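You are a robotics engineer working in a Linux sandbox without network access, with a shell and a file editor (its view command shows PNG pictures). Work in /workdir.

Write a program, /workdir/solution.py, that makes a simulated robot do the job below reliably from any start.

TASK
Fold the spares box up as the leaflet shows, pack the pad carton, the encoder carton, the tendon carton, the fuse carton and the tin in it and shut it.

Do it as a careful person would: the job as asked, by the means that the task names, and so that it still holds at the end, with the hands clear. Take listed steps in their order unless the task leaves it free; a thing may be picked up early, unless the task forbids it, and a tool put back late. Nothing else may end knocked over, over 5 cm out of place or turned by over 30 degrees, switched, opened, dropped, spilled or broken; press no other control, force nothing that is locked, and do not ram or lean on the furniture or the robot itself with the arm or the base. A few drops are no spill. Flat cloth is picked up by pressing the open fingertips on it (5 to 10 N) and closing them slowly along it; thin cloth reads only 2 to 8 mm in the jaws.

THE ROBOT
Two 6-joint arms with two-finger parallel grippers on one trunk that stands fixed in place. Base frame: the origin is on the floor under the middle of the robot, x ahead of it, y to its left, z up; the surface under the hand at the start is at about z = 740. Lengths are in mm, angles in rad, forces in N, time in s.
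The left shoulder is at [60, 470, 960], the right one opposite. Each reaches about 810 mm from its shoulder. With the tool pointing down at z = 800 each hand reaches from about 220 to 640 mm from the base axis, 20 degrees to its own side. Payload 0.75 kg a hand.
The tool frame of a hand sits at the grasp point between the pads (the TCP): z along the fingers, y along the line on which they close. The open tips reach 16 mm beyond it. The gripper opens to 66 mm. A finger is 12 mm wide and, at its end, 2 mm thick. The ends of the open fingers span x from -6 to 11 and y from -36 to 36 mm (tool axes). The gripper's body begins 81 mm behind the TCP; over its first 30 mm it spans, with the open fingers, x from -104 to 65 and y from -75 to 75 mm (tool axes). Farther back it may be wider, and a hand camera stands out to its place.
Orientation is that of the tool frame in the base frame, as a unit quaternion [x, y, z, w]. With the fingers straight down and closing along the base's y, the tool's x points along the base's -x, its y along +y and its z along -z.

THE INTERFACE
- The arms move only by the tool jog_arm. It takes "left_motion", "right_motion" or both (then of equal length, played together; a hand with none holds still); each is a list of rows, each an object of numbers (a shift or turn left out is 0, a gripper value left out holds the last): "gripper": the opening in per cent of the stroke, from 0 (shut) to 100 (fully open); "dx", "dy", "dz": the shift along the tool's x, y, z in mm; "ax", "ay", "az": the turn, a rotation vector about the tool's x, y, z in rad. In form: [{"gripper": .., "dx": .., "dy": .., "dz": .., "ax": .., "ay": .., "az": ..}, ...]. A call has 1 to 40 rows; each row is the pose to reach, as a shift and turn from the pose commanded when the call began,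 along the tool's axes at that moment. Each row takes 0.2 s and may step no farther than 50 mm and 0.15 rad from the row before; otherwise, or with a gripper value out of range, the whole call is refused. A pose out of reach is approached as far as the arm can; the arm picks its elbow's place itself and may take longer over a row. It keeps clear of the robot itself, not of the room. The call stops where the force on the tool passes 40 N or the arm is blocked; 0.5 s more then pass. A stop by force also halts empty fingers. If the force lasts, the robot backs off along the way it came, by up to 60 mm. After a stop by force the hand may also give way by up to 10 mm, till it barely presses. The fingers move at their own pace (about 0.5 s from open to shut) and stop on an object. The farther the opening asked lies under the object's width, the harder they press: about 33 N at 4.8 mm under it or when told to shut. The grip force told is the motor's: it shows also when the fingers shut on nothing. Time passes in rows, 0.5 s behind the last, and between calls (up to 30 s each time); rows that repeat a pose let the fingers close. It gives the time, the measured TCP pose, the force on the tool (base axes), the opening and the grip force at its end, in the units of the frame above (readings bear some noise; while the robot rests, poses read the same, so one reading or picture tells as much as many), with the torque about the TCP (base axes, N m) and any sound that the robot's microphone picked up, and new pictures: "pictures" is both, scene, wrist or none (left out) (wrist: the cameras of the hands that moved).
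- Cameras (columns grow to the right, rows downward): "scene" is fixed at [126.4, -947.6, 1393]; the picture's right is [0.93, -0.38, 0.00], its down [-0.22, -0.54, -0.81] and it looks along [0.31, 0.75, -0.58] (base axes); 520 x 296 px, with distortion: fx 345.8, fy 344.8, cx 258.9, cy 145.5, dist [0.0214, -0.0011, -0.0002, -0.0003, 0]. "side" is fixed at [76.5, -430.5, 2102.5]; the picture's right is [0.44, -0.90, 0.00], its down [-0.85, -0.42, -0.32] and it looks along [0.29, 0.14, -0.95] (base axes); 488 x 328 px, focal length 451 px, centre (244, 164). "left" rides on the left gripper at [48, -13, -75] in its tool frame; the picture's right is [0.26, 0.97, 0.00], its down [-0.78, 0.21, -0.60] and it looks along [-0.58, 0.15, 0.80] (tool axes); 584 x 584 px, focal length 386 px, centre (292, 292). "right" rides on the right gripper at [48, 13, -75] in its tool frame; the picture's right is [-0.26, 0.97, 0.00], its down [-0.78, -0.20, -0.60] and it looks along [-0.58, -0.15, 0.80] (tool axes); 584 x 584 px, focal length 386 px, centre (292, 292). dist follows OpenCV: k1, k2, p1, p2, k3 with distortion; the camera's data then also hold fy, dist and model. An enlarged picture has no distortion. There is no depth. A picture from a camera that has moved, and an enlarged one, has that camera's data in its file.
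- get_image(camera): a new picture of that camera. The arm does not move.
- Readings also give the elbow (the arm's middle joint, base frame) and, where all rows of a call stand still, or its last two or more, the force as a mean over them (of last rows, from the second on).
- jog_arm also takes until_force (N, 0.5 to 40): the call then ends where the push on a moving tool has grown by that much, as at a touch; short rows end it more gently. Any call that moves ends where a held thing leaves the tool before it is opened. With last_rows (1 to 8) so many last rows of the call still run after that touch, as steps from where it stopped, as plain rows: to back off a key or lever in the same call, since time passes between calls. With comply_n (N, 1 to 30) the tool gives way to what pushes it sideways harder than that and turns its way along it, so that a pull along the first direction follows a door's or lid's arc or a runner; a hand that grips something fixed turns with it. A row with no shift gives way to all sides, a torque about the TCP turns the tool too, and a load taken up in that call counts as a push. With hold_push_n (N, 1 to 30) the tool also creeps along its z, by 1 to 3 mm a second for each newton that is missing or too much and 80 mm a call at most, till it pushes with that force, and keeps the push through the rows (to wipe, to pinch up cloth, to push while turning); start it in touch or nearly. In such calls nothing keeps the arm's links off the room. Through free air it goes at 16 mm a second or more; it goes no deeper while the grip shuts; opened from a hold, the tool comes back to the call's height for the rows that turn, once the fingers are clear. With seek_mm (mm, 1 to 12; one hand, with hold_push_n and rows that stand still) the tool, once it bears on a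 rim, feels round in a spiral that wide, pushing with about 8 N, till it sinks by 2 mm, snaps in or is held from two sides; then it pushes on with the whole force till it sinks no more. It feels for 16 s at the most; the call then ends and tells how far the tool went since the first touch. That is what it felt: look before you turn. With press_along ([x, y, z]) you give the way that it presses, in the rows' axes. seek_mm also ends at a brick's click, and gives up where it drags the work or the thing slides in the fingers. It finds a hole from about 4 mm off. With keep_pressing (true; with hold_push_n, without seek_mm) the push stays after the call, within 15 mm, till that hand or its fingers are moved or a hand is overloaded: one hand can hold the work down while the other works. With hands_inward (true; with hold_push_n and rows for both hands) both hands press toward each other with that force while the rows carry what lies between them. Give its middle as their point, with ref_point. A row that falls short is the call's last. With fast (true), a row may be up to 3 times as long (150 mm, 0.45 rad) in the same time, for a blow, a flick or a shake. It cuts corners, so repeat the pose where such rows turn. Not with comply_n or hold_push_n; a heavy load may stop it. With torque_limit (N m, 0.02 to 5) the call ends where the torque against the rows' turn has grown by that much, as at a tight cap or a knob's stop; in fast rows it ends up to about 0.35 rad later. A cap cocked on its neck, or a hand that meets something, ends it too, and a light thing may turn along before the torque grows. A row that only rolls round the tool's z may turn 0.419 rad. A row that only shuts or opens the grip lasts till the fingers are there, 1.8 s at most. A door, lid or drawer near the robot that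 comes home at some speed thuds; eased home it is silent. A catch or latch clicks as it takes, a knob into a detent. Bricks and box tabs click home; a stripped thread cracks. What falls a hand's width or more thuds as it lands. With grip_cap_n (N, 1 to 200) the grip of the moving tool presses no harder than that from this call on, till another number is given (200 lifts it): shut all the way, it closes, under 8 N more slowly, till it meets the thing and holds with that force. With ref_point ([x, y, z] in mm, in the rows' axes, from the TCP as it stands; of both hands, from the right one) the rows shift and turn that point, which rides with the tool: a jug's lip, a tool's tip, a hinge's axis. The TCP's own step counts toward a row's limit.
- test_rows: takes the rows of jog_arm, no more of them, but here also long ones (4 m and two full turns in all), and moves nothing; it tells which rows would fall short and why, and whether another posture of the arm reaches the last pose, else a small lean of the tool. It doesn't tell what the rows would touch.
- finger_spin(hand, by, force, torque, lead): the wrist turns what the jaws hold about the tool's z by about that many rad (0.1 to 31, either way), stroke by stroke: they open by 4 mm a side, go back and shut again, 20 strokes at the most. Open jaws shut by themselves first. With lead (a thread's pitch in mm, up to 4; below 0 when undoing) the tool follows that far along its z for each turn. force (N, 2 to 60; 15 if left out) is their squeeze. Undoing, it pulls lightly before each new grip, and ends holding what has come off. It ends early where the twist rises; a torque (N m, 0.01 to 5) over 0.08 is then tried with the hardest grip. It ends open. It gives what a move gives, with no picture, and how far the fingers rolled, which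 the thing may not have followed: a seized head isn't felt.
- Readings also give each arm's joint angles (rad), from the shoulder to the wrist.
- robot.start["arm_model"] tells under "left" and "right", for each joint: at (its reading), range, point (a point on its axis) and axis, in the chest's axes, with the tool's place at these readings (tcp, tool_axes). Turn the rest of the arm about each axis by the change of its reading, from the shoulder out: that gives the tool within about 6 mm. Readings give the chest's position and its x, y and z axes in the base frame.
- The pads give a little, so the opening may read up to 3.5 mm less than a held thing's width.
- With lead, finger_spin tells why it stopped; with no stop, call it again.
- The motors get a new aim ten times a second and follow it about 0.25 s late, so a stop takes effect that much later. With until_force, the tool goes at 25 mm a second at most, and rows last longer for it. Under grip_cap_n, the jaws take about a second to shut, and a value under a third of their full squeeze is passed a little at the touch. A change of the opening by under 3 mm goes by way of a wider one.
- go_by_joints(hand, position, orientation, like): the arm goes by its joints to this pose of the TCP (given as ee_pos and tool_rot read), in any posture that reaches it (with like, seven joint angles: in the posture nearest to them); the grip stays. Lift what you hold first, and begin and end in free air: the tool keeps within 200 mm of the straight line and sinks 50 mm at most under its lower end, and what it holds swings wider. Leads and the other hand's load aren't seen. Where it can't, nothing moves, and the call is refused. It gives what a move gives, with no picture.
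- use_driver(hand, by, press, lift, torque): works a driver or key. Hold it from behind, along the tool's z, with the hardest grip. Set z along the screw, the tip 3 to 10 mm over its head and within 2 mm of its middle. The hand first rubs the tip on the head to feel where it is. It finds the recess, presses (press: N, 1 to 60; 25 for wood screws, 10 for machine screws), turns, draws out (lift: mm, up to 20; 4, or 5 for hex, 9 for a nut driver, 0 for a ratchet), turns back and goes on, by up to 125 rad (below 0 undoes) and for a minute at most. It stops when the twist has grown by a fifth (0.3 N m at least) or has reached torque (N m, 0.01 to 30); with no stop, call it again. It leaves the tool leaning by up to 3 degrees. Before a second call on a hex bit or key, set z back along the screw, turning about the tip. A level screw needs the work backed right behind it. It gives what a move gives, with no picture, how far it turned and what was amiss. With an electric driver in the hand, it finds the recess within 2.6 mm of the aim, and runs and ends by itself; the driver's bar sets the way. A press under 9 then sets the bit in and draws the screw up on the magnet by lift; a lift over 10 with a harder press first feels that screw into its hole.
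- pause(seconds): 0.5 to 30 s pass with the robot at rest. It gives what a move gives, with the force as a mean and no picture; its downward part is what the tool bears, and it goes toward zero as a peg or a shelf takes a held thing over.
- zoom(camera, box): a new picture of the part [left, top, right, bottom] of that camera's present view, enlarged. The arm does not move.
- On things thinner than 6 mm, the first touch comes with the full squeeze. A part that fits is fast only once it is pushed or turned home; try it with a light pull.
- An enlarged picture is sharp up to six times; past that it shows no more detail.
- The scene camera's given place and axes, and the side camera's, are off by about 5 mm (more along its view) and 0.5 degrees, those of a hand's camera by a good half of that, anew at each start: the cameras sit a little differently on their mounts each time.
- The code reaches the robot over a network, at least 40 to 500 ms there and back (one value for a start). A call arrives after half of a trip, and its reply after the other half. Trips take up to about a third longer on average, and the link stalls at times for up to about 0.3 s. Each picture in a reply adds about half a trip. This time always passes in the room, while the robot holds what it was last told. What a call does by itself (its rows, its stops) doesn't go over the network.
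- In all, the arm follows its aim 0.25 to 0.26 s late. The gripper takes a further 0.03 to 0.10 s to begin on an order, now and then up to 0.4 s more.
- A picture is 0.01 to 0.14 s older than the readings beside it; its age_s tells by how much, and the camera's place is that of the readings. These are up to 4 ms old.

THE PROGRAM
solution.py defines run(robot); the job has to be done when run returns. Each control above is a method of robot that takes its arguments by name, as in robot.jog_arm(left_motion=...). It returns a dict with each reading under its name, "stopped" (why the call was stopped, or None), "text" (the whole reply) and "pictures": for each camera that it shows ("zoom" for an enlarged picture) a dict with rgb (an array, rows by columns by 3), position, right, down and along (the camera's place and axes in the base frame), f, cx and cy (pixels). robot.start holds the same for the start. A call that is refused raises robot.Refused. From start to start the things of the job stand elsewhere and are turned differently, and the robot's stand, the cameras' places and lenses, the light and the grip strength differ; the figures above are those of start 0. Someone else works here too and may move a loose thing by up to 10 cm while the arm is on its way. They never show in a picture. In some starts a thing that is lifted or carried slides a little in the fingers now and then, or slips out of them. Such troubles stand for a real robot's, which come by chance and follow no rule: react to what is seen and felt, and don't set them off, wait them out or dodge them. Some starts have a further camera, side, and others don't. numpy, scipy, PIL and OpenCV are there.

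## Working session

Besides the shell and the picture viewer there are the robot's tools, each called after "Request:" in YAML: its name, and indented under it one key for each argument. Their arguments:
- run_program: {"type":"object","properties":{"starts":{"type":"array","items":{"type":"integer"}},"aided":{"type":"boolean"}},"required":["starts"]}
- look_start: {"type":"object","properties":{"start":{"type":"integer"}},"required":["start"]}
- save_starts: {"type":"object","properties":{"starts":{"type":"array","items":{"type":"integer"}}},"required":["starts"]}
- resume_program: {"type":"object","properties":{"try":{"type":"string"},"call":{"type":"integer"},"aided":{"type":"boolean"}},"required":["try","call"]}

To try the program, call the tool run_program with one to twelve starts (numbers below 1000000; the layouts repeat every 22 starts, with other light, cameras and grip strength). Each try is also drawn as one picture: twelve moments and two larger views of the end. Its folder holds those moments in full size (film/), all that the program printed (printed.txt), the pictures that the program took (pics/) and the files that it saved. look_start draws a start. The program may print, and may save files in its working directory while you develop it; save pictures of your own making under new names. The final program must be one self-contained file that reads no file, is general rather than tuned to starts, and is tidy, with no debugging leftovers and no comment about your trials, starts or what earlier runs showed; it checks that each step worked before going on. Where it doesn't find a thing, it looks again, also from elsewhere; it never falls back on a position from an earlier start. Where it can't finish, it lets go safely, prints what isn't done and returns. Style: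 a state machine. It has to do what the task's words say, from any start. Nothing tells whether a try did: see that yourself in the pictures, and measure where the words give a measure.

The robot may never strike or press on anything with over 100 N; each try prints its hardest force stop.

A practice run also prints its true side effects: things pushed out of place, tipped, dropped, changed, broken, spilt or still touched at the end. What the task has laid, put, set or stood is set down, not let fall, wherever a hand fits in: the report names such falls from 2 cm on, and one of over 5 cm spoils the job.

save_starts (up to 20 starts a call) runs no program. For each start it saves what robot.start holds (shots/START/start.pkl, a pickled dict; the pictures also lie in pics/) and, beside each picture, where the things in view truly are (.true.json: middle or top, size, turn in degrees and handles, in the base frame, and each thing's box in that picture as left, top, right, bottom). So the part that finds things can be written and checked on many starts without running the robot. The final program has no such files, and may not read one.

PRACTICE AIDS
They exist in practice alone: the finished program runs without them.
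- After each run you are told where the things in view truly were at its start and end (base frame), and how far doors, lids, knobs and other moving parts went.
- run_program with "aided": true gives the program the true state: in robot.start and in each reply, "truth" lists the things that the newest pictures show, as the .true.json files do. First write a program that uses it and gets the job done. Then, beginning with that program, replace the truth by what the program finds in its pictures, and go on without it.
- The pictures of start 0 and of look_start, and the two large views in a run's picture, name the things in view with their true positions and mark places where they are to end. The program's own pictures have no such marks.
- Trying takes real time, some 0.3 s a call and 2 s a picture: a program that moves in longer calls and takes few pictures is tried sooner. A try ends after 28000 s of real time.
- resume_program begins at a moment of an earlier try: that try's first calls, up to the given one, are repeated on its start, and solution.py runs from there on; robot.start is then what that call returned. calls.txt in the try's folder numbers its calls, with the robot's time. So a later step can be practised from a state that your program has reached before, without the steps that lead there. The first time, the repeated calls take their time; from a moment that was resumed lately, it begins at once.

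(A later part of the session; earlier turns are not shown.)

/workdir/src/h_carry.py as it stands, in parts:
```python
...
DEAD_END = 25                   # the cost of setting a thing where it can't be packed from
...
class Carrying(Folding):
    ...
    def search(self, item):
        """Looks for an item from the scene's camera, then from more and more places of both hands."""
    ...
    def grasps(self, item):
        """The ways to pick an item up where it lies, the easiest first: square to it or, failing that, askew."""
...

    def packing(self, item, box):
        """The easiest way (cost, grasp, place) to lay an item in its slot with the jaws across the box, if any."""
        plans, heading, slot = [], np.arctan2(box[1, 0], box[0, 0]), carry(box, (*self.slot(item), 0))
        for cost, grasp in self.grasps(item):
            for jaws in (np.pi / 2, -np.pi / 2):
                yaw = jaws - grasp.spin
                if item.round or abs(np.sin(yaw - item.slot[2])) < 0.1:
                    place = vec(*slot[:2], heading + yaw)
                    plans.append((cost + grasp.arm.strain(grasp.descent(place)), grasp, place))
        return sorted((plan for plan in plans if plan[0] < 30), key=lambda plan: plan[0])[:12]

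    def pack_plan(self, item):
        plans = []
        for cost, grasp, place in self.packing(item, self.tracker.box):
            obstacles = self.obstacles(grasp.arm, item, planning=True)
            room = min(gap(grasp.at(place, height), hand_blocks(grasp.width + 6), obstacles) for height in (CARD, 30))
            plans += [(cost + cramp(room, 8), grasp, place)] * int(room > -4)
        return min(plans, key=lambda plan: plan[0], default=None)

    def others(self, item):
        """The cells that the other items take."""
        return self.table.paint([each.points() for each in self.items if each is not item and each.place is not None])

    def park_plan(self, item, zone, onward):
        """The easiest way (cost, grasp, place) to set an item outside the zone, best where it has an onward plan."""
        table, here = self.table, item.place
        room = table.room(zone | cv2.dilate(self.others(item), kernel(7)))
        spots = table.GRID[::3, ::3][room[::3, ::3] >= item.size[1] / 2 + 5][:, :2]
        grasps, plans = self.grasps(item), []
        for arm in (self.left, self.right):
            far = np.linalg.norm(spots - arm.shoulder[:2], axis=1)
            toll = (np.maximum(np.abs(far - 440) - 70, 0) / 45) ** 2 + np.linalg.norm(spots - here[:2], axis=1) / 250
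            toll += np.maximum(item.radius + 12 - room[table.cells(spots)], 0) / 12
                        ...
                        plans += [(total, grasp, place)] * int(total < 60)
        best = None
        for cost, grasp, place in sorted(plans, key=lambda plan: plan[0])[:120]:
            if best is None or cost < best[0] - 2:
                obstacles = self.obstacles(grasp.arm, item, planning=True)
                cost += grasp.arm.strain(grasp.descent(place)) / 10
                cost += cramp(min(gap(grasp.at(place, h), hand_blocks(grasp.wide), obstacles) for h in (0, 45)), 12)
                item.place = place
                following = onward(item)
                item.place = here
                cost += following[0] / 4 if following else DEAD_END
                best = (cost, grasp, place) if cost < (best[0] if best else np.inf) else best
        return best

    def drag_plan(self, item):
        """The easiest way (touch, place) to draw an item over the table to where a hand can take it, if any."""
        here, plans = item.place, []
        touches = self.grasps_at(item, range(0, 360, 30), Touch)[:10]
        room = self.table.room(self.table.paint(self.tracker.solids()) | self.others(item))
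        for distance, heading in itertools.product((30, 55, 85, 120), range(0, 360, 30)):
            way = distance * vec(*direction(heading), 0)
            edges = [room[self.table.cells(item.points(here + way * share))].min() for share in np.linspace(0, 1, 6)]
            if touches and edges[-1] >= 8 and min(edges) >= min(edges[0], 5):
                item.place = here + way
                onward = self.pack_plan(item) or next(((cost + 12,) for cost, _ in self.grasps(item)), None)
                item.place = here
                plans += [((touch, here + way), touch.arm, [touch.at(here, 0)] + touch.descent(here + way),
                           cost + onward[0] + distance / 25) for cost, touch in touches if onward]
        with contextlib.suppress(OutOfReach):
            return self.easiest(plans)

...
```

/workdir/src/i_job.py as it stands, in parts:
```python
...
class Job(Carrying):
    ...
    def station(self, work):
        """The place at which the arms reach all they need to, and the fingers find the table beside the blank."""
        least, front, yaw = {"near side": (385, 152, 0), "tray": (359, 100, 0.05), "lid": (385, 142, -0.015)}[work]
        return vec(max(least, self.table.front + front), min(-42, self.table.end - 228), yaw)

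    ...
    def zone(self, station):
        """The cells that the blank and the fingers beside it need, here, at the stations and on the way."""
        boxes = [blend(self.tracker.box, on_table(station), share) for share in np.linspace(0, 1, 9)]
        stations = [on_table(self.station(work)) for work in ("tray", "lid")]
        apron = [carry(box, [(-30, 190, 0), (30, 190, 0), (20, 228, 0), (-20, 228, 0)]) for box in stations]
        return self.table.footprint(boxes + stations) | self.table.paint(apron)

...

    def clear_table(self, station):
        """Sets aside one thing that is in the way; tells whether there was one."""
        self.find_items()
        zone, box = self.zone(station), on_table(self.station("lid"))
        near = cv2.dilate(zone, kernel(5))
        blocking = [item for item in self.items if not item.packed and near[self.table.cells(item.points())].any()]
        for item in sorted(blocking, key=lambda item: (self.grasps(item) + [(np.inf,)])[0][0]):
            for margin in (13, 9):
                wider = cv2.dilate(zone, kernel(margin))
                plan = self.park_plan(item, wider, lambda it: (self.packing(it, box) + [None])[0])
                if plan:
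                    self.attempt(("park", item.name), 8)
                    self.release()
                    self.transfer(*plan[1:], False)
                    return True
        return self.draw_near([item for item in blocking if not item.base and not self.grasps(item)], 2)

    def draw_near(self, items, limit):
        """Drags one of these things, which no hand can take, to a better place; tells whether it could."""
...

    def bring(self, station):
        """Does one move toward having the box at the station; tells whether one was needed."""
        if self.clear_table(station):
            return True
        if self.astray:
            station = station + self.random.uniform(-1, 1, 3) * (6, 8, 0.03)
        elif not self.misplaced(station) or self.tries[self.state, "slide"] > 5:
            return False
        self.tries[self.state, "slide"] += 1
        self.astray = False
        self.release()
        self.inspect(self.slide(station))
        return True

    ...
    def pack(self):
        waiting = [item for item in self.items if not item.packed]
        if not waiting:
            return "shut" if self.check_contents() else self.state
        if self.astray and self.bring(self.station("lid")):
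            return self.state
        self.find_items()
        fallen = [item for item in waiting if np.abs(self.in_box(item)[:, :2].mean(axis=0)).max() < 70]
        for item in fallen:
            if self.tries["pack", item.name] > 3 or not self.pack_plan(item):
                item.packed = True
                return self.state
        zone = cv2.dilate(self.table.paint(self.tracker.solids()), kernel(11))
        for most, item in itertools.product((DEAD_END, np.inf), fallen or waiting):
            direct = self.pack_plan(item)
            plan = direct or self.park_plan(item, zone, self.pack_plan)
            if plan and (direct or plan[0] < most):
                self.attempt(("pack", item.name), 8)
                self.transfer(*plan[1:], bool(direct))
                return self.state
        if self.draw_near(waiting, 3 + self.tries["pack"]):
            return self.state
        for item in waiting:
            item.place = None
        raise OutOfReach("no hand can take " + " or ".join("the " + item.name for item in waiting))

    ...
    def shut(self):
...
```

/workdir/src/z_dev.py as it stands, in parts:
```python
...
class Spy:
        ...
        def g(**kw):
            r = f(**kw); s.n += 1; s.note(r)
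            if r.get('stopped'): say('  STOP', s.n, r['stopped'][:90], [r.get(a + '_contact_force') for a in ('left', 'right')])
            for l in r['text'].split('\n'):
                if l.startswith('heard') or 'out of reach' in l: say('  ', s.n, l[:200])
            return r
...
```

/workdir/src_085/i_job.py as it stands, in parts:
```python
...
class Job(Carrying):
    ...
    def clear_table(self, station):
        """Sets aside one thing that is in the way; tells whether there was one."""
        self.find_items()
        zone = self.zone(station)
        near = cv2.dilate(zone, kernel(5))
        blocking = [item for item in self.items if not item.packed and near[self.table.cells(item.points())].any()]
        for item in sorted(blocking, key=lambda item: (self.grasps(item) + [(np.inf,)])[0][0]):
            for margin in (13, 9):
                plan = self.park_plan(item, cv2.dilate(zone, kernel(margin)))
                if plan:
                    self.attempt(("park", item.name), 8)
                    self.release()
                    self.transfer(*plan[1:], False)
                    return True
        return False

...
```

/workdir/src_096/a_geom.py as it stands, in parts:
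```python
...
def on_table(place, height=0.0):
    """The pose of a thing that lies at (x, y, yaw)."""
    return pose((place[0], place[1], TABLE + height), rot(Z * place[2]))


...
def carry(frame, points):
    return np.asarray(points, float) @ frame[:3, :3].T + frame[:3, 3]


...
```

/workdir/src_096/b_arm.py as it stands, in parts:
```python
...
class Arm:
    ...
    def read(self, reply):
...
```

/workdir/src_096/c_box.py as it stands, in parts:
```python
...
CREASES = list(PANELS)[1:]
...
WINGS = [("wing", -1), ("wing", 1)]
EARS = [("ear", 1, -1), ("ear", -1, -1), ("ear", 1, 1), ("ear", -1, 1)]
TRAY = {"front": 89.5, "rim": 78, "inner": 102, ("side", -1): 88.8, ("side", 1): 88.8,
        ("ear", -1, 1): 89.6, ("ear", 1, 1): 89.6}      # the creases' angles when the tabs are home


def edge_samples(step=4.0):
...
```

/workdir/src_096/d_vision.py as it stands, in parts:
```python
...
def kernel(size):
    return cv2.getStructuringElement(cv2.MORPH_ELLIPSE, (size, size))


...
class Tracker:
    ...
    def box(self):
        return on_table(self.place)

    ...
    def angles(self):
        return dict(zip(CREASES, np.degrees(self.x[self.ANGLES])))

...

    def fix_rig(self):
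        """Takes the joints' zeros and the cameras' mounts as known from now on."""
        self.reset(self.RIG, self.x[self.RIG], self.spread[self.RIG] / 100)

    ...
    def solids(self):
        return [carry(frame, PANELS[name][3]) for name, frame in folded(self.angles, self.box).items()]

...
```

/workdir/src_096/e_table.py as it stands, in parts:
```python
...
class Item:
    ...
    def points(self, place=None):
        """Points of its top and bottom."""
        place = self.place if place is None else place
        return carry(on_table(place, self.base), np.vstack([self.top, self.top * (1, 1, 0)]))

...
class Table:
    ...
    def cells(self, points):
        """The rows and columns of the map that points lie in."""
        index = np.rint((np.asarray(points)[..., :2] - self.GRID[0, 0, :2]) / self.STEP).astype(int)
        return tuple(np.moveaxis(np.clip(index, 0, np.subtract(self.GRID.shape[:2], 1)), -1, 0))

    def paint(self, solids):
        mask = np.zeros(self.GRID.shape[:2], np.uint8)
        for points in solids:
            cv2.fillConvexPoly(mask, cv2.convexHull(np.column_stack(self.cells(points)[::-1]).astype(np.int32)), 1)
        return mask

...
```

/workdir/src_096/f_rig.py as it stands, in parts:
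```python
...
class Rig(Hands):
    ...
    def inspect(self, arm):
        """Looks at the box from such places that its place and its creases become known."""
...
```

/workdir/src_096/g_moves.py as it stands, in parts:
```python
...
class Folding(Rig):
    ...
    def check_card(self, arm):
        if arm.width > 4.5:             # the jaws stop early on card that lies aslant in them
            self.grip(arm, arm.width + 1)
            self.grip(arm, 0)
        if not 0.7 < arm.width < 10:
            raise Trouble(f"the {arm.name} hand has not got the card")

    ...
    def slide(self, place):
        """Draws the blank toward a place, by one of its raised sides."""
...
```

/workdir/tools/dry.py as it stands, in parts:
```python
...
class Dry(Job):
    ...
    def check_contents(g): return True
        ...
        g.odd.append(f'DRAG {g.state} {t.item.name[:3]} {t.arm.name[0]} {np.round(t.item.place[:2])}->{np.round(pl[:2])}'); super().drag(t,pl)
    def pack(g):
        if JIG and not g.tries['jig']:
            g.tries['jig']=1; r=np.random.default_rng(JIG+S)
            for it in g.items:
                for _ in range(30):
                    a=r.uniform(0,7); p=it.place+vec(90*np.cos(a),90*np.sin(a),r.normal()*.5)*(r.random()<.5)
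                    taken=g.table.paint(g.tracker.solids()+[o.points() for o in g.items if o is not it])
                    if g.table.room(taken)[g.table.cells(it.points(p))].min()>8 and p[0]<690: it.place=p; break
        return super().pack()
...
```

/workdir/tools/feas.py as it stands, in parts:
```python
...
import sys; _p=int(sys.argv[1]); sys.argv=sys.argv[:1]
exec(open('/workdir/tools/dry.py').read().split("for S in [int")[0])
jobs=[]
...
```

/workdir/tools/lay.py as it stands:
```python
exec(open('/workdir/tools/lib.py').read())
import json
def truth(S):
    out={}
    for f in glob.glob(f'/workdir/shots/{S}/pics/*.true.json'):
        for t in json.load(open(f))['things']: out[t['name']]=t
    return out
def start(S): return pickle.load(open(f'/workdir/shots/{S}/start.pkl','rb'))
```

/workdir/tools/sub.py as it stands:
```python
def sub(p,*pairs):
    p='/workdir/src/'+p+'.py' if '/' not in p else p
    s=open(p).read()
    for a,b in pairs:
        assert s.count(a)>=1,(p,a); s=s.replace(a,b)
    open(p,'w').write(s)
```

```bash
cd /workdir; export OMP_NUM_THREADS=1 OPENBLAS_NUM_THREADS=1; cat > /tmp/e.py <<'E'
exec(open('/workdir/tools/sub.py').read())
sub('g_moves',('if arm.width > 4.5:             #','if arm.width > 6:               #'))
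sub('c_box',('''when the tabs are home
''','''when the tabs are home
OPEN = {**TRAY, **dict.fromkeys(EARS + WINGS, 88), "back": 20, "lid": 0, "flap": 58}       # and when it is packed
'''))
sub('d_vision',('''    def fix_rig(self):''','''    @contextlib.contextmanager
    def supposing(self, place, angles):
        """Has the box, for a while, at this place with its creases at these angles."""
        now = self.x.copy()
        self.x[self.BOX] = np.r_[place, np.radians([angles[crease] for crease in CREASES])]
        try:
            yield
        finally:
            self.x = now

    def fix_rig(self):'''))
sub('h_carry',
('''best where it has an onward plan."""''','''counting onward(item) from there."""'''),
('''                following = onward(item)
                item.place = here
                cost += following[0] / 4 if following else DEAD_END
''','''                cost += onward(item)
                item.place = here
'''),
('''    def others(self, item):''','''    def prospect(self, item):
        """The cost of an item lying where it does, as the box stands."""
        plan = self.pack_plan(item)
        return plan[0] / 4 if plan else DEAD_END if self.grasps(item) else np.inf

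    def others(self, item):'''),
('''                onward = self.pack_plan(item) or next(((cost + 12,) for cost, _ in self.grasps(item)), None)
''','''                onward = self.prospect(item) + distance / 25
'''),
('''                           cost + onward[0] + distance / 25) for cost, touch in touches if onward]
''','''                           cost + onward) for cost, touch in touches if onward < np.inf]
'''))
sub('i_job',
('''        zone, box = self.zone(station), on_table(self.station("lid"))
''','''        zone = self.zone(station)
'''),
('''                wider = cv2.dilate(zone, kernel(margin))
                plan = self.park_plan(item, wider, lambda it: (self.packing(it, box) + [None])[0])
''','''                plan = self.park_plan(item, cv2.dilate(zone, kernel(margin)), self.later_prospect)
'''),
('''    def clear_table(self, station):''','''    def later_prospect(self, item):
        """The cost of a thing lying where it does, once the box stands ready to be packed."""
        with self.tracker.supposing(self.station("lid"), OPEN):
            return min(self.prospect(item), 2 * DEAD_END)

    def clear_table(self, station):'''),
('''    def bring(self, station):''','''    def make_room(self, items):
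        """Slides the open box to where it lets a hand get at one of these things; tells whether it could."""
        lying = np.vstack([item.points() for item in self.items if not item.packed])
        for shift in sorted(itertools.product((0, -25), (0, -30, 30, -60, 60), (0,)), key=np.linalg.norm):
            place = self.station("lid") + shift
            with self.tracker.supposing(place, self.tracker.angles):
                taken = cv2.dilate(self.table.paint(self.tracker.solids()), kernel(5))
                helps = any(self.grasps(item) or self.drag_plan(item) for item in items)
            if helps and not taken[self.table.cells(lying)].any() and self.tries["room"] < 4:
                self.tries["room"] += 1
                self.inspect(self.slide(place))
                return True
        return False

    def bring(self, station):'''),
('''        if not waiting:
            return "shut" if self.check_contents() else self.state
        if self.astray and self.bring(self.station("lid")):
            return self.state
''','''        if (self.astray or self.tries["room"] and not waiting) and self.bring(self.station("lid")):
            return self.state
        if not waiting:
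            return "shut" if self.check_contents() else self.state
'''),
('self.park_plan(item, zone, self.pack_plan)','self.park_plan(item, zone, self.prospect)'),
('''        if self.draw_near(waiting, 3 + self.tries["pack"]):
            return self.state
''','''        stuck = [item for item in waiting if self.tries["pack"] > 1 or not self.grasps(item)]
        if self.draw_near(stuck, 5) or self.make_room(stuck):
            return self.state
'''))
sub('h_carry',('''    def packing(self, item, box):
        """The easiest way (cost, grasp, place) to lay an item in its slot with the jaws across the box, if any."""
        plans, heading, slot = [], np.arctan2(box[1, 0], box[0, 0]), carry(box, (*self.slot(item), 0))
''','''    def packing(self, item):
        """The easier ways (cost, grasp, place) to lay an item in its slot with the jaws across the box."""
        plans, heading, slot = [], self.tracker.place[2], carry(self.tracker.box, (*self.slot(item), 0))
'''),
('''        plans = []
        for cost, grasp, place in self.packing(item, self.tracker.box):''','''        """The best of these that has room, if any."""
        plans = []
        for cost, grasp, place in self.packing(item):'''))
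sub('/workdir/tools/dry.py',("    def pack(g):","    def make_room(g,items):\n        r=super().make_room(items); g.odd.append(f'ROOM {r} {np.round(g.tracker.place)} {[np.round(i.place[:2]) for i in items]}'); return r\n    def search(g,item): raise GiveUp\n    def pack(g):"))
E
python3 /tmp/e.py; awk 'length>120 {print FILENAME":"FNR": "$0}' src/[a-y]*.py
cat > tools/jig.sh <<'E'
#!/bin/bash
cd /workdir; export OMP_NUM_THREADS=1 OPENBLAS_NUM_THREADS=1 JIG=$1
(python3 tools/dry.py 0 1 2 3 4 5 6 7 8 9 10 > /tmp/d1.txt 2>&1 &  python3 tools/dry.py 11 12 13 14 15 16 17 18 19 20 21 > /tmp/d2.txt 2>&1; wait); cat /tmp/d1.txt /tmp/d2.txt | tr -d '\n' | sed 's/== /\n/g; s/The box is folded, packed and shut./ok/g' | sed -E 's/(tip_up|stand|overfold|slide|fold_ear|roll_front|lift_lid|tuck_flap|raise_back|lift_front|hold)[^;]*;?//g; s/  +/ /g' | cut -c1-300
E
chmod +x tools/jig.sh; tools/jig.sh 1
```

```text
0 ok t=1020 cpu=18 moves=11 
1 ok t=966 cpu=16 moves=8 
2 ok t=970 cpu=18 moves=9 
3 ok t=958 cpu=14 moves=8 
4 ok t=919 cpu=16 moves=6 
5 ok t=987 cpu=21 moves=8 
6 ok t=1004 cpu=18 moves=9 
7 ok t=952 cpu=19 moves=8 
8 ok t=1012 cpu=20 moves=9 
9 ok t=973 cpu=21 moves=9 
10 ok t=1027 cpu=21 moves=11 
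11 ok t=958 cpu=19 moves=8 
12 ok t=979 cpu=16 moves=8 
13 ok t=992 cpu=18 moves=9 
14 ok t=988 cpu=17 moves=9 
15 ok t=972 cpu=18 moves=9 
16 ok t=924 cpu=17 moves=6 
17 ok t=925 cpu=14 moves=6 
18 Trouble with the packing: no hand can take the tin.Not done: the packing; shutting the lid. t=942 cpu=42 moves=8 ROOM True [372. -42. -0.] [array([522., 27.]), array([685., 30.])] ; DRAG pack enc l [522. 27.]->[494. 74.] ; ROOM False [372. -42. -0.] [array([685., 30.])]
19 ok t=1011 cpu=29 moves=10 DRAG pack tin l [635. 8.]->[678. 81.]
20 ok t=998 cpu=21 moves=10 
21 ok t=946 cpu=16 moves=7 
```

```bash
cd /workdir && ls && cat build.py && wc -l src/* && ls -d runs/* 2>/dev/null | tail -5
```

```text
b
build.py
ex
old
out
pics
runs
shots
solution.py
src
src_085
src_086
src_095
src_096
start0
tools
#!/usr/bin/env python3
"""build.py [experiment.py [snapshot.pkl]] -> solution.py"""
import sys,glob,base64,zlib
s=''.join(open(f).read().rstrip('\n')+'\n\n\n' for f in sorted(glob.glob('/workdir/src/[a-y]_*.py')))
if len(sys.argv)>1:
    s+=open('/workdir/src/z_dev.py').read()+open(sys.argv[1]).read()
    s+='\nSNAP = '+(repr(base64.b64encode(zlib.compress(open(sys.argv[2],'rb').read()))) if len(sys.argv)>2 else 'None')+'\n'
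open('/workdir/solution.py','w').write(s.rstrip('\n')+'\n'); compile(s,'s','exec'); print(len(s.splitlines()),'lines')
   101 src/a_geom.py
   320 src/b_arm.py
    99 src/c_box.py
   366 src/d_vision.py
   112 src/e_table.py
   213 src/f_rig.py
   597 src/g_moves.py
   287 src/h_carry.py
   332 src/i_job.py
   122 src/z_dev.py
  2549 total
runs/096_start150
runs/096_start151
runs/096_start152
runs/097_start142
runs/097_start151
```

```bash
cd /workdir && ./build.py && cat src/h_carry.py src/i_job.py
```

```text
2443 lines
# ---------------------------------------------------------------- carrying the cartons and the tin

LEANS = (0, 10, -10, 20, -20, 28, -28, 36, -36, 43, -43, 49, -49)
LOOKOUTS = {"left": [(350, 250), (560, 200), (450, -60)], "right": [(500, -120), (450, -380)]}      # parts of the table
DEAD_END = 25                   # the cost of setting a thing where it can't be packed from


class Grasp:
    """A hand on an item: turned by `spin` from across its width, and leaning round its jaws' line."""

    def __init__(self, arm, item, spin, lean):
        self.arm, self.item, self.spin = arm, item, np.radians(spin)
        self.width = item.size[0 if abs(sind(spin)) > 0.7 else 1]
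        self.wide = min(STROKE, self.width + 22)
        upright = on_table((0, 0, self.spin), 11.5 - TABLE) @ hand_pose((0, 0, 0), -Z, Y)
        self.hand = upright @ turn(Y, np.radians(lean)) @ pose(6 * Z)
        self.cost = abs(lean) / 15

    def at(self, place, height):
        return on_table(place, height) @ self.hand

    def descent(self, place):
        return [self.at(place, height) for height in (0, 35, 70)]


class Touch(Grasp):
    """A hand with its fingertips on an item's top."""

    def __init__(self, arm, item, spin, lean):
        super().__init__(arm, item, spin, lean)
        self.width, self.wide = 12, 50
        self.hand[:3, 3] = Z * (item.size[2] + 5 * abs(sind(lean)))


class Carrying(Folding):
    """Finds the loose things, sets them aside, and lays them in the box."""

    def in_box(self, item):
        """The item's outline in the box frame."""
        return carry(np.linalg.inv(self.tracker.box), item.points())

    def lay(self, item, place):
        item.place = place
        on_blank = self.table.footprint([self.tracker.box])[self.table.cells(place)]
        item.base = CARD * on_blank * (np.abs(self.in_box(item)[:, 1]).max() < 200)

    def spot(self, item, views):
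        """Looks for an item all over the table; tells whether the views show it."""
        grid = self.table.GRID + Z * item.size[2] / 2

        def beyond(place, distance):
            return np.linalg.norm(grid[..., :2] - place[:2], axis=-1) > distance

        def in_reach(places):
            return self.table.holds(places, 5) & (places[..., 0] < 720) & (places[..., 1] > -460)

        allowed = np.all([in_reach(grid)] + [beyond(place, 35) for place in item.refuted], axis=0)
        found = [(None, 0)]
        for view in views:
            colour = view.plan(item.colour(view), grid)
            likely = (cv2.blur(colour, (7, 7)) - cv2.blur(colour, (21, 21))) * allowed
            for _ in range(4):
                if likely.max() > 0.2:
                    centre = grid[np.unravel_index(likely.argmax(), likely.shape)]
                    found.append(item.find(view, centre[:2], 24, 3, in_reach))
                    likely *= beyond(centre, 45)
        place, quality = max(found, key=lambda entry: entry[1])
        if quality > 0.53:
            self.lay(item, place)
        return quality > 0.53

    def look(self, arm):
        """Also notices things that someone has moved."""
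        view = super().look(arm)
        for item in self.items:
            if item.place is not None and not item.packed and item.share(view, item.colour(view), item.place) < 0.2:
                place, quality = item.find(view, item.place[:2], 110, 5, self.table.holds)
                if quality > 0.62:
                    self.lay(item, place)
                elif item.share(view, view.bare, item.place) > 0.9:
                    item.place = None
        return view

    def search(self, item):
        """Looks for an item from the scene's camera, then from more and more places of both hands."""
        item.place = None
        for arm in (self.left, self.right) * 3:
            self.make_way(arm)
            if self.spot(item, [self.view()]):
                return
            for centre in self.random.permutation(LOOKOUTS[arm.name]):
                for q in self.viewpoints(arm, [vec(*centre, TABLE)], 12, (330, 430))[:1]:
                    self.fly(arm, arm.fk(q), margin=40)
                    if self.spot(item, [self.view(arm)]):
                        return
        item.refuted = []
        raise Trouble(f"the {item.name} is nowhere to be seen")

    def sight(self, arm, item):
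        """Corrects an item's place by a picture from where the hand is; tells by how far it was off."""
        view, guess = self.view(arm), item.place
        place, _ = item.find(view, guess[:2], 110, 3, self.table.holds)
        place, quality = item.find(view, place[:2], 8, 1.2)
        if quality < 0.46:
            if quality > 0.2 and np.linalg.norm((place - guess)[:2]) < 25:         # it is there, but partly out of view
                return 0
            item.refuted.append(guess)
            item.place = None
            raise Trouble(f"the {item.name} is not where it was")
        item.refuted = []
        place[2] = guess[2] + (0 if item.round else wrap(2 * (place[2] - guess[2])) / 2)
        self.lay(item, place)
        return np.abs((place - guess) * (1, 1, 60)).max()

    def grasps(self, item):
        """The ways to pick an item up where it lies, the easiest first: square to it or, failing that, askew."""
        if item.round:
            return self.grasps_at(item, range(0, 360, 15))
        for skews in ((0,), (-14, 14), (-22, 22)):
            found = self.grasps_at(item, np.add.outer(range(0, 360, 180 if item.size[0] > 56 else 90), skews).flat)
            if found:
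                break
        return found

    def grasps_at(self, item, spins, kind=Grasp):
        """Those (cost, grasp) with these spins that are in reach and have room."""
        found, ways = [], list(itertools.product(spins, LEANS))
        for arm in (self.left, self.right):
            obstacles = self.obstacles(arm, item, planning=True)
            for spin, lean in ways:
                grasp = kind(arm, item, spin, lean)
                poses = grasp.descent(item.place)
                cost = arm.strain(poses) + grasp.cost + 2 * (grasp.width > 52)
                if cost < 30 and carry(poses[0], block_points(BODY, 2))[:, 2].min() > TABLE + 5:
                    room = min(gap(hand, hand_blocks(grasp.wide), obstacles) for hand in poses[::2])
                    found += [(cost + cramp(room, 12), grasp)] * int(room > 1)
        return sorted(found, key=lambda entry: entry[0])

    def slot(self, item):
        """The item's place (x, y) in the box: its own, or the nearest free one if another thing has got there."""
        half = np.abs(rot(Z * item.slot[2]) @ item.size)[:2] / 2
        places = level_grid(item.slot[:2], 100, 4).reshape(-1, 3)[:, :2]
        places = places[np.all(np.abs(places) <= np.maximum((54, 70) - half, np.abs(item.slot[:2])), axis=1)]
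        cost = np.linalg.norm(places - item.slot[:2], axis=1)
        for outline in [self.in_box(each)[:, :2] for each in self.items if each.packed]:
            overlap = np.minimum(places + half, outline.max(axis=0)) - np.maximum(places - half, outline.min(axis=0))
            cost += np.maximum(overlap + 1, 0).prod(axis=1)
        return places[cost.argmin()]

    def packing(self, item):
        """The easier ways (cost, grasp, place) to lay an item in its slot with the jaws across the box."""
        plans, heading, slot = [], self.tracker.place[2], carry(self.tracker.box, (*self.slot(item), 0))
        for cost, grasp in self.grasps(item):
            for jaws in (np.pi / 2, -np.pi / 2):
                yaw = jaws - grasp.spin
                if item.round or abs(np.sin(yaw - item.slot[2])) < 0.1:
                    place = vec(*slot[:2], heading + yaw)
                    plans.append((cost + grasp.arm.strain(grasp.descent(place)), grasp, place))
        return sorted((plan for plan in plans if plan[0] < 30), key=lambda plan: plan[0])[:12]

    def pack_plan(self, item):
        """The best of these that has room, if any."""
        plans = []
        for cost, grasp, place in self.packing(item):
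            obstacles = self.obstacles(grasp.arm, item, planning=True)
            room = min(gap(grasp.at(place, height), hand_blocks(grasp.width + 6), obstacles) for height in (CARD, 30))
            plans += [(cost + cramp(room, 8), grasp, place)] * int(room > -4)
        return min(plans, key=lambda plan: plan[0], default=None)

    def prospect(self, item):
        """The cost of an item lying where it does, as the box stands."""
        plan = self.pack_plan(item)
        return plan[0] / 4 if plan else DEAD_END if self.grasps(item) else np.inf

    def others(self, item):
        """The cells that the other items take."""
        return self.table.paint([each.points() for each in self.items if each is not item and each.place is not None])

    def park_plan(self, item, zone, onward):
        """The easiest way (cost, grasp, place) to set an item outside the zone, counting onward(item) from there."""
        table, here = self.table, item.place
        room = table.room(zone | cv2.dilate(self.others(item), kernel(7)))
        spots = table.GRID[::3, ::3][room[::3, ::3] >= item.size[1] / 2 + 5][:, :2]
        grasps, plans = self.grasps(item), []
        for arm in (self.left, self.right):
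            far = np.linalg.norm(spots - arm.shoulder[:2], axis=1)
            toll = (np.maximum(np.abs(far - 440) - 70, 0) / 45) ** 2 + np.linalg.norm(spots - here[:2], axis=1) / 250
            toll += np.maximum(item.radius + 12 - room[table.cells(spots)], 0) / 12
            chosen = []
            for i in np.argsort(toll):
                if len(chosen) < 8 and all(np.linalg.norm(spots[i] - spots[k]) > 35 for k in chosen):
                    chosen.append(i)
            for cost, grasp in [entry for entry in grasps if entry[1].arm is arm][:5]:
                for i, twist in itertools.product(chosen, np.radians(np.arange(-180, 180, 20))):
                    place = vec(*spots[i], here[2] + twist)
                    edge = room[table.cells(item.points(place))].min()
                    if edge >= 5:
                        total = cost + toll[i] + abs(twist) / 2 + arm.strain([grasp.at(place, 0)]) + cramp(edge)
                        plans += [(total, grasp, place)] * int(total < 60)
        best = None
        for cost, grasp, place in sorted(plans, key=lambda plan: plan[0])[:120]:
            if best is None or cost < best[0] - 2:
                obstacles = self.obstacles(grasp.arm, item, planning=True)
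                cost += grasp.arm.strain(grasp.descent(place)) / 10
                cost += cramp(min(gap(grasp.at(place, h), hand_blocks(grasp.wide), obstacles) for h in (0, 45)), 12)
                item.place = place
                cost += onward(item)
                item.place = here
                best = (cost, grasp, place) if cost < (best[0] if best else np.inf) else best
        return best

    def drag_plan(self, item):
        """The easiest way (touch, place) to draw an item over the table to where a hand can take it, if any."""
        here, plans = item.place, []
        touches = self.grasps_at(item, range(0, 360, 30), Touch)[:10]
        room = self.table.room(self.table.paint(self.tracker.solids()) | self.others(item))
        for distance, heading in itertools.product((30, 55, 85, 120), range(0, 360, 30)):
            way = distance * vec(*direction(heading), 0)
            edges = [room[self.table.cells(item.points(here + way * share))].min() for share in np.linspace(0, 1, 6)]
            if touches and edges[-1] >= 8 and min(edges) >= min(edges[0], 5):
                item.place = here + way
                onward = self.prospect(item) + distance / 25
                item.place = here
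                plans += [((touch, here + way), touch.arm, [touch.at(here, 0)] + touch.descent(here + way),
                           cost + onward) for cost, touch in touches if onward < np.inf]
        with contextlib.suppress(OutOfReach):
            return self.easiest(plans)

    def reach_for(self, grasp):
        """Brings a hand close over an item; tells whether close looks show that it has not moved."""
        arm, item = grasp.arm, grasp.item
        self.make_way(arm)
        self.fly(arm, grasp.at(item.place, item.base + 65), grasp.wide)
        if self.sight(arm, item) > 14:
            return False
        self.move(arm, [grasp.at(item.place, item.base + 28)])
        self.settle(arm)
        if self.sight(arm, item) > 8:
            self.lift(arm, 40)
            return False
        return True

    def drag(self, touch, place):
        """Presses lightly on an item's top and draws it to the place."""
        arm, item = touch.arm, touch.item
        if not self.reach_for(touch):
            return
        here, way = item.place, (place - item.place) * (1, 1, 0)

        def pressing(share, lift, force, pull=0.0):
            return touch.at(here + way * share, item.base + lift), touch.width, unit(way) * pull - Z * force

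        self.move(arm, [pressing(0, 9, 0)[0]], touch.width, speed=40)
        self.follow(arm, [pressing(0, lift, force) for lift, force in ((5, 0), (2, 0), (0, 2), (0, 5), (0, 5))]
                    + [pressing(share, 0, 5, 2.5) for share in np.linspace(0, 1, 20)]
                    + [pressing(1, lift, force) for lift, force in ((0, 5), (0, 2), (2, 0), (6, 0))])
        item.place = here + way
        self.move(arm, [pressing(1, lift, 0)[0] for lift in (20, 55)], touch.wide)
        self.sight(arm, item)

    def transfer(self, grasp, place, into_box):
        """Picks an item up and sets it down at the place."""
        arm, item = grasp.arm, grasp.item
        if not self.reach_for(grasp):
            return
        self.move(arm, [grasp.at(item.place, item.base)], speed=60)
        self.grip(arm, 0, grip_cap_n=200)
        self.check_load(grasp)
        arm.load = carry(np.linalg.inv(grasp.hand), np.vstack([item.top, item.top * (1, 1, 0)]))
        self.move(arm, [grasp.at(item.place, 32)], speed=80)
        item.place, base = None, CARD * into_box
        self.fly(arm, grasp.at(place, 68 if into_box else 32), margin=11)
        self.check_load(grasp)
        self.settle(arm, 2)
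        self.move(arm, [grasp.at(place, 26 if into_box else 10)], speed=70)
        self.settle(arm)
        self.move(arm, [grasp.at(place, base + 0.5)], speed=30)
        self.check_load(grasp)
        arm.load, item.place, item.base, item.packed = None, place, base, into_box
        self.grip(arm, min(STROKE, arm.width + (8 if into_box else 18)))
        self.lift(arm, 70)

    @staticmethod
    def check_load(grasp):
        if np.abs(grasp.item.size - grasp.arm.width).min() > 7:
            grasp.arm.load = None
            raise Trouble(f"the {grasp.item.name} is not in the jaws")
# ---------------------------------------------------------------- the job

class GiveUp(Exception):
    """A step has failed too often."""


class Job(Carrying):
    """The state machine. A state checks whether its step is done, works on it if not, and gives the next state."""

    STEPS = {
        "get_ready": "finding the blank and the things", "fold_sides": "the side walls", "fold_ears": "the ears",
        "fold_front": "the front wall", "fold_lid_flaps": "the lid's wings and flap", "fold_back": "the back wall",
        "pack": "the packing", "shut": "shutting the lid",
    }

    def __init__(self, robot):
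        super().__init__(robot)
        self.state = "get_ready"
        self.tries = collections.Counter()
        self.astray = False             # whether the box has to be moved for a hand to reach its work

    def run(self):
        lost = False
        try:
            while self.state:
                try:
                    if lost:
                        self.recover()
                    lost = False
                    following = getattr(self, self.state)()
                    if following != self.state:
                        self.state, self.misfits, self.astray = following, 0, False
                except Trouble as trouble:
                    print(f"Trouble with {self.STEPS[self.state]}: {trouble}.")
                    self.attempt(self.state, 16)
                    lost, self.astray = True, self.astray or isinstance(trouble, OutOfReach)
            print("The box is folded, packed and shut.")
        except GiveUp:
            steps = list(self.STEPS.values())[list(self.STEPS).index(self.state):]
            print("Not done: " + "; ".join(steps) + ".")
        try:
            self.withdraw()
        except Trouble as trouble:
            print(f"The hands could not be drawn clear: {trouble}.")

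    def attempt(self, step, limit):
        self.tries[step] += 1
        if self.tries[step] > limit:
            raise GiveUp

    def withdraw(self):
        """Sets down what a hand carries, lets go of the card, and takes both hands up and away."""
        for arm in (self.left, self.right):
            if arm.told is None:
                self.anchor(arm)
            if arm.load is not None and arm.width > 8:
                height = carry(arm.pose, arm.load)[:, 2].min() - TABLE
                with contextlib.suppress(Trouble):
                    self.move(arm, [shifted(arm.pose, -Z * height)], speed=30, free=False, until_force=12)
            arm.load = None
            if clearance(arm.pose, hand_blocks(arm.width), self.obstacles(arm)) < 30:
                here = arm.pose
                self.follow(arm, [(here, min(STROKE, arm.width + 35 * (arm.width > 0.7)))] * 3, grip_cap_n=200)
                for way in (Z * 40 - here[:3, 2] * 85, -here[:3, 2] * 80, Z * 50):
                    if arm.ik(shifted(here, way)) is not None:
                        self.move(arm, [shifted(here, way)], speed=70)
                        break
            arm.busy = False
        for arm in (self.left, self.right):
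            self.rest(arm, margin=40)

    def recover(self):
        self.withdraw()
        if self.state != "get_ready":
            self.survey()

    # ---- where the box is worked on

    def station(self, work):
        """The place at which the arms reach all they need to, and the fingers find the table beside the blank."""
        least, front, yaw = {"near side": (385, 152, 0), "tray": (359, 100, 0.05), "lid": (385, 142, -0.015)}[work]
        return vec(max(least, self.table.front + front), min(-42, self.table.end - 228), yaw)

    def misplaced(self, station):
        off = self.tracker.place - station
        return not (-12 < off[0] < 14 and -22 < off[1] < 16 and abs(off[2]) < 0.1)

    def zone(self, station):
        """The cells that the blank and the fingers beside it need, here, at the stations and on the way."""
        boxes = [blend(self.tracker.box, on_table(station), share) for share in np.linspace(0, 1, 9)]
        stations = [on_table(self.station(work)) for work in ("tray", "lid")]
        apron = [carry(box, [(-30, 190, 0), (30, 190, 0), (20, 228, 0), (-20, 228, 0)]) for box in stations]
        return self.table.footprint(boxes + stations) | self.table.paint(apron)

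    def find_items(self):
        for item in self.items:
            if item.place is None:
                self.attempt(("search", item.name), 8)
                self.release()
                self.search(item)

    def later_prospect(self, item):
        """The cost of a thing lying where it does, once the box stands ready to be packed."""
        with self.tracker.supposing(self.station("lid"), OPEN):
            return min(self.prospect(item), 2 * DEAD_END)

    def clear_table(self, station):
        """Sets aside one thing that is in the way; tells whether there was one."""
        self.find_items()
        zone = self.zone(station)
        near = cv2.dilate(zone, kernel(5))
        blocking = [item for item in self.items if not item.packed and near[self.table.cells(item.points())].any()]
        for item in sorted(blocking, key=lambda item: (self.grasps(item) + [(np.inf,)])[0][0]):
            for margin in (13, 9):
                plan = self.park_plan(item, cv2.dilate(zone, kernel(margin)), self.later_prospect)
                if plan:
                    self.attempt(("park", item.name), 8)
                    self.release()
                    self.transfer(*plan[1:], False)
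                    return True
        return self.draw_near([item for item in blocking if not item.base and not self.grasps(item)], 2)

    def draw_near(self, items, limit):
        """Drags one of these things, which no hand can take, to a better place; tells whether it could."""
        for item in items:
            plan = self.tries["drag", item.name] < limit and self.drag_plan(item)
            if plan:
                self.tries["drag", item.name] += 1
                self.release()
                self.drag(*plan)
                return True
        return False

    def make_room(self, items):
        """Slides the open box to where it lets a hand get at one of these things; tells whether it could."""
        lying = np.vstack([item.points() for item in self.items if not item.packed])
        for shift in sorted(itertools.product((0, -25), (0, -30, 30, -60, 60), (0,)), key=np.linalg.norm):
            place = self.station("lid") + shift
            with self.tracker.supposing(place, self.tracker.angles):
                taken = cv2.dilate(self.table.paint(self.tracker.solids()), kernel(5))
                helps = any(self.grasps(item) or self.drag_plan(item) for item in items)
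            if helps and not taken[self.table.cells(lying)].any() and self.tries["room"] < 4:
                self.tries["room"] += 1
                self.inspect(self.slide(place))
                return True
        return False

    def bring(self, station):
        """Does one move toward having the box at the station; tells whether one was needed."""
        if self.clear_table(station):
            return True
        if self.astray:
            station = station + self.random.uniform(-1, 1, 3) * (6, 8, 0.03)
        elif not self.misplaced(station) or self.tries[self.state, "slide"] > 5:
            return False
        self.tries[self.state, "slide"] += 1
        self.astray = False
        self.release()
        self.inspect(self.slide(station))
        return True

    def release(self):
        for arm in (self.left, self.right):
            self.unhold(arm)

    def graspable(self, name):
        """The angle from which on the jaws are tried on a panel: the more pinches it has had, the lower."""
        return max(21, 36 - 3 * self.tries[name])

    def crease(self, name, least, stand, overfold=None):
        """Does one move toward a panel resting at `least` degrees; tells whether one was needed."""
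        angle = self.angle(name)
        if angle >= least - 2.5 * self.tries[name, "over"]:
            return False
        self.attempt(name, 16)
        if angle < self.graspable(name):
            arm = self.tip_up([name])
        elif angle < 57 or not overfold:
            arm = self.stand(name, stand)
        else:
            arm = self.overfold(name, overfold)
            self.tries[name, "over"] += 1
        self.inspect(arm)
        return True

    # ---- the states

    def get_ready(self):
        views = self.calibrate()
        for item in self.items:
            self.spot(item, views)
        return "fold_sides"

    def fold_sides(self):
        station = self.station("near side" if self.angle(("side", -1)) < 57 else "tray")
        handle = max(SIDES, key=self.angle)
        least = 40
        if self.angle(handle) < least:
            if self.clear_table(station):
                return self.state
            if self.angle(handle) > 5:
                self.crease(handle, least, 135)
            else:
                self.attempt("first side", 6)
                self.inspect(self.tip_up(SIDES))
            return self.state
        if self.bring(station) or any(self.crease(side, 81, 135, 148) for side in SIDES):
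            return self.state
        return "fold_ears"

    def fold_ears(self):
        ears = [ear for ear in EARS if self.angle(ear) < 78 - 4 * self.tries[ear]]
        if not ears:
            self.unhold(self.right)
            return "fold_front"
        if self.bring(self.station("tray")):
            return self.state
        arm, helper = (self.left, self.right) if ears[0][2] > 0 else (self.right, self.left)
        self.unhold(arm)
        if not helper.busy:
            self.hold(helper, -122 * ears[0][2], 20, 7)
        self.attempt(ears[0], 4)
        self.fold_ear(arm, ears[0])
        self.inspect(arm)
        return self.state

    def fold_front(self):
        self.tries["upright"] += self.angle("front") > 85 and self.angle("rim") + self.angle("inner") > 168
        if self.clicked and self.angle("front") > 80 or self.tries["upright"] > 3:
            self.tracker.lock(TRAY)
            return "fold_lid_flaps"
        if self.clicked:                # but the wall has come open again
            self.clicked = False
            self.expect_front()
        elif self.bring(self.station("tray")):
            return self.state
        elif self.angle("front") < 20 and self.angle("inner") < 17:
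            self.attempt("inner", 6)
            self.tip_up(["inner"], [self.left])
        else:
            self.attempt("front", 9)
            if not self.right.busy:
                self.hold(self.right, -38, 16, 8)
            if self.angle("front") < 20:
                self.lift_front()
            else:
                self.roll_front()
        self.inspect(self.left)
        return self.state

    def fold_lid_flaps(self):
        if (self.bring(self.station("lid")) or any(self.crease(wing, 87, 120, 162) for wing in WINGS)
                or self.crease("flap", 50, 105)):
            return self.state
        return "fold_back"

    def fold_back(self):
        if self.elevation() > 14:
            return "pack"
        if not self.bring(self.station("lid")):
            self.attempt("back", 4)
            self.raise_back()
            self.inspect(self.right)
        return self.state

    def pack(self):
        waiting = [item for item in self.items if not item.packed]
        if (self.astray or self.tries["room"] and not waiting) and self.bring(self.station("lid")):
            return self.state
        if not waiting:
            return "shut" if self.check_contents() else self.state
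        self.find_items()
        fallen = [item for item in waiting if np.abs(self.in_box(item)[:, :2].mean(axis=0)).max() < 70]
        for item in fallen:
            if self.tries["pack", item.name] > 3 or not self.pack_plan(item):
                item.packed = True
                return self.state
        zone = cv2.dilate(self.table.paint(self.tracker.solids()), kernel(11))
        for most, item in itertools.product((DEAD_END, np.inf), fallen or waiting):
            direct = self.pack_plan(item)
            plan = direct or self.park_plan(item, zone, self.prospect)
            if plan and (direct or plan[0] < most):
                self.attempt(("pack", item.name), 8)
                self.transfer(*plan[1:], bool(direct))
                return self.state
        stuck = [item for item in waiting if self.tries["pack"] > 1 or not self.grasps(item)]
        if self.draw_near(stuck, 5) or self.make_room(stuck):
            return self.state
        for item in waiting:
            item.place = None
        raise OutOfReach("no hand can take " + " or ".join("the " + item.name for item in waiting))

    def check_contents(self):
        """Looks into the box; tells whether all the things lie in it."""
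        arm = self.left
        self.make_way(arm)
        self.tracker.loosen(6)
        steep = [q for q in self.viewpoints(arm, [self.tracker.box[:3, 3]], 60, (230, 300))
                 if np.linalg.norm((arm.fk(q) @ self.cameras[arm.name].mount - self.tracker.box)[:2, 3]) < 75]
        self.vantage(arm, steep, 0.2)
        view = self.look(arm)
        for item in self.items:
            item.place, quality = item.find(view, self.tracker.place[:2], 70, 2)
            if quality < 0.4:
                item.place, item.packed = None, False
        return all(item.packed for item in self.items)

    def shut(self):
        lid, held = self.angle("back") + self.angle("lid"), self.right.busy
        if not held and lid > 177 - 1.5 * self.tries["press"]:
            return None
        if lid > 168 and (not held or self.flap_inside()):
            self.attempt("press", 4)
            self.press_lid()
            self.survey()
            return self.state
        if held:
            self.attempt("tuck", 8)
            self.tuck_flap(min(10 + 8 * self.tries["tuck"], 34))
        elif self.elevation() < 12:
            return "fold_back"
        elif self.astray and self.elevation() < 55:
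            self.bring(self.station("lid"))
        else:
            self.attempt("lift", 5)
            self.lift_lid()
        self.inspect(self.left)
        return self.state


def run(robot):
    Job(robot).run()
```

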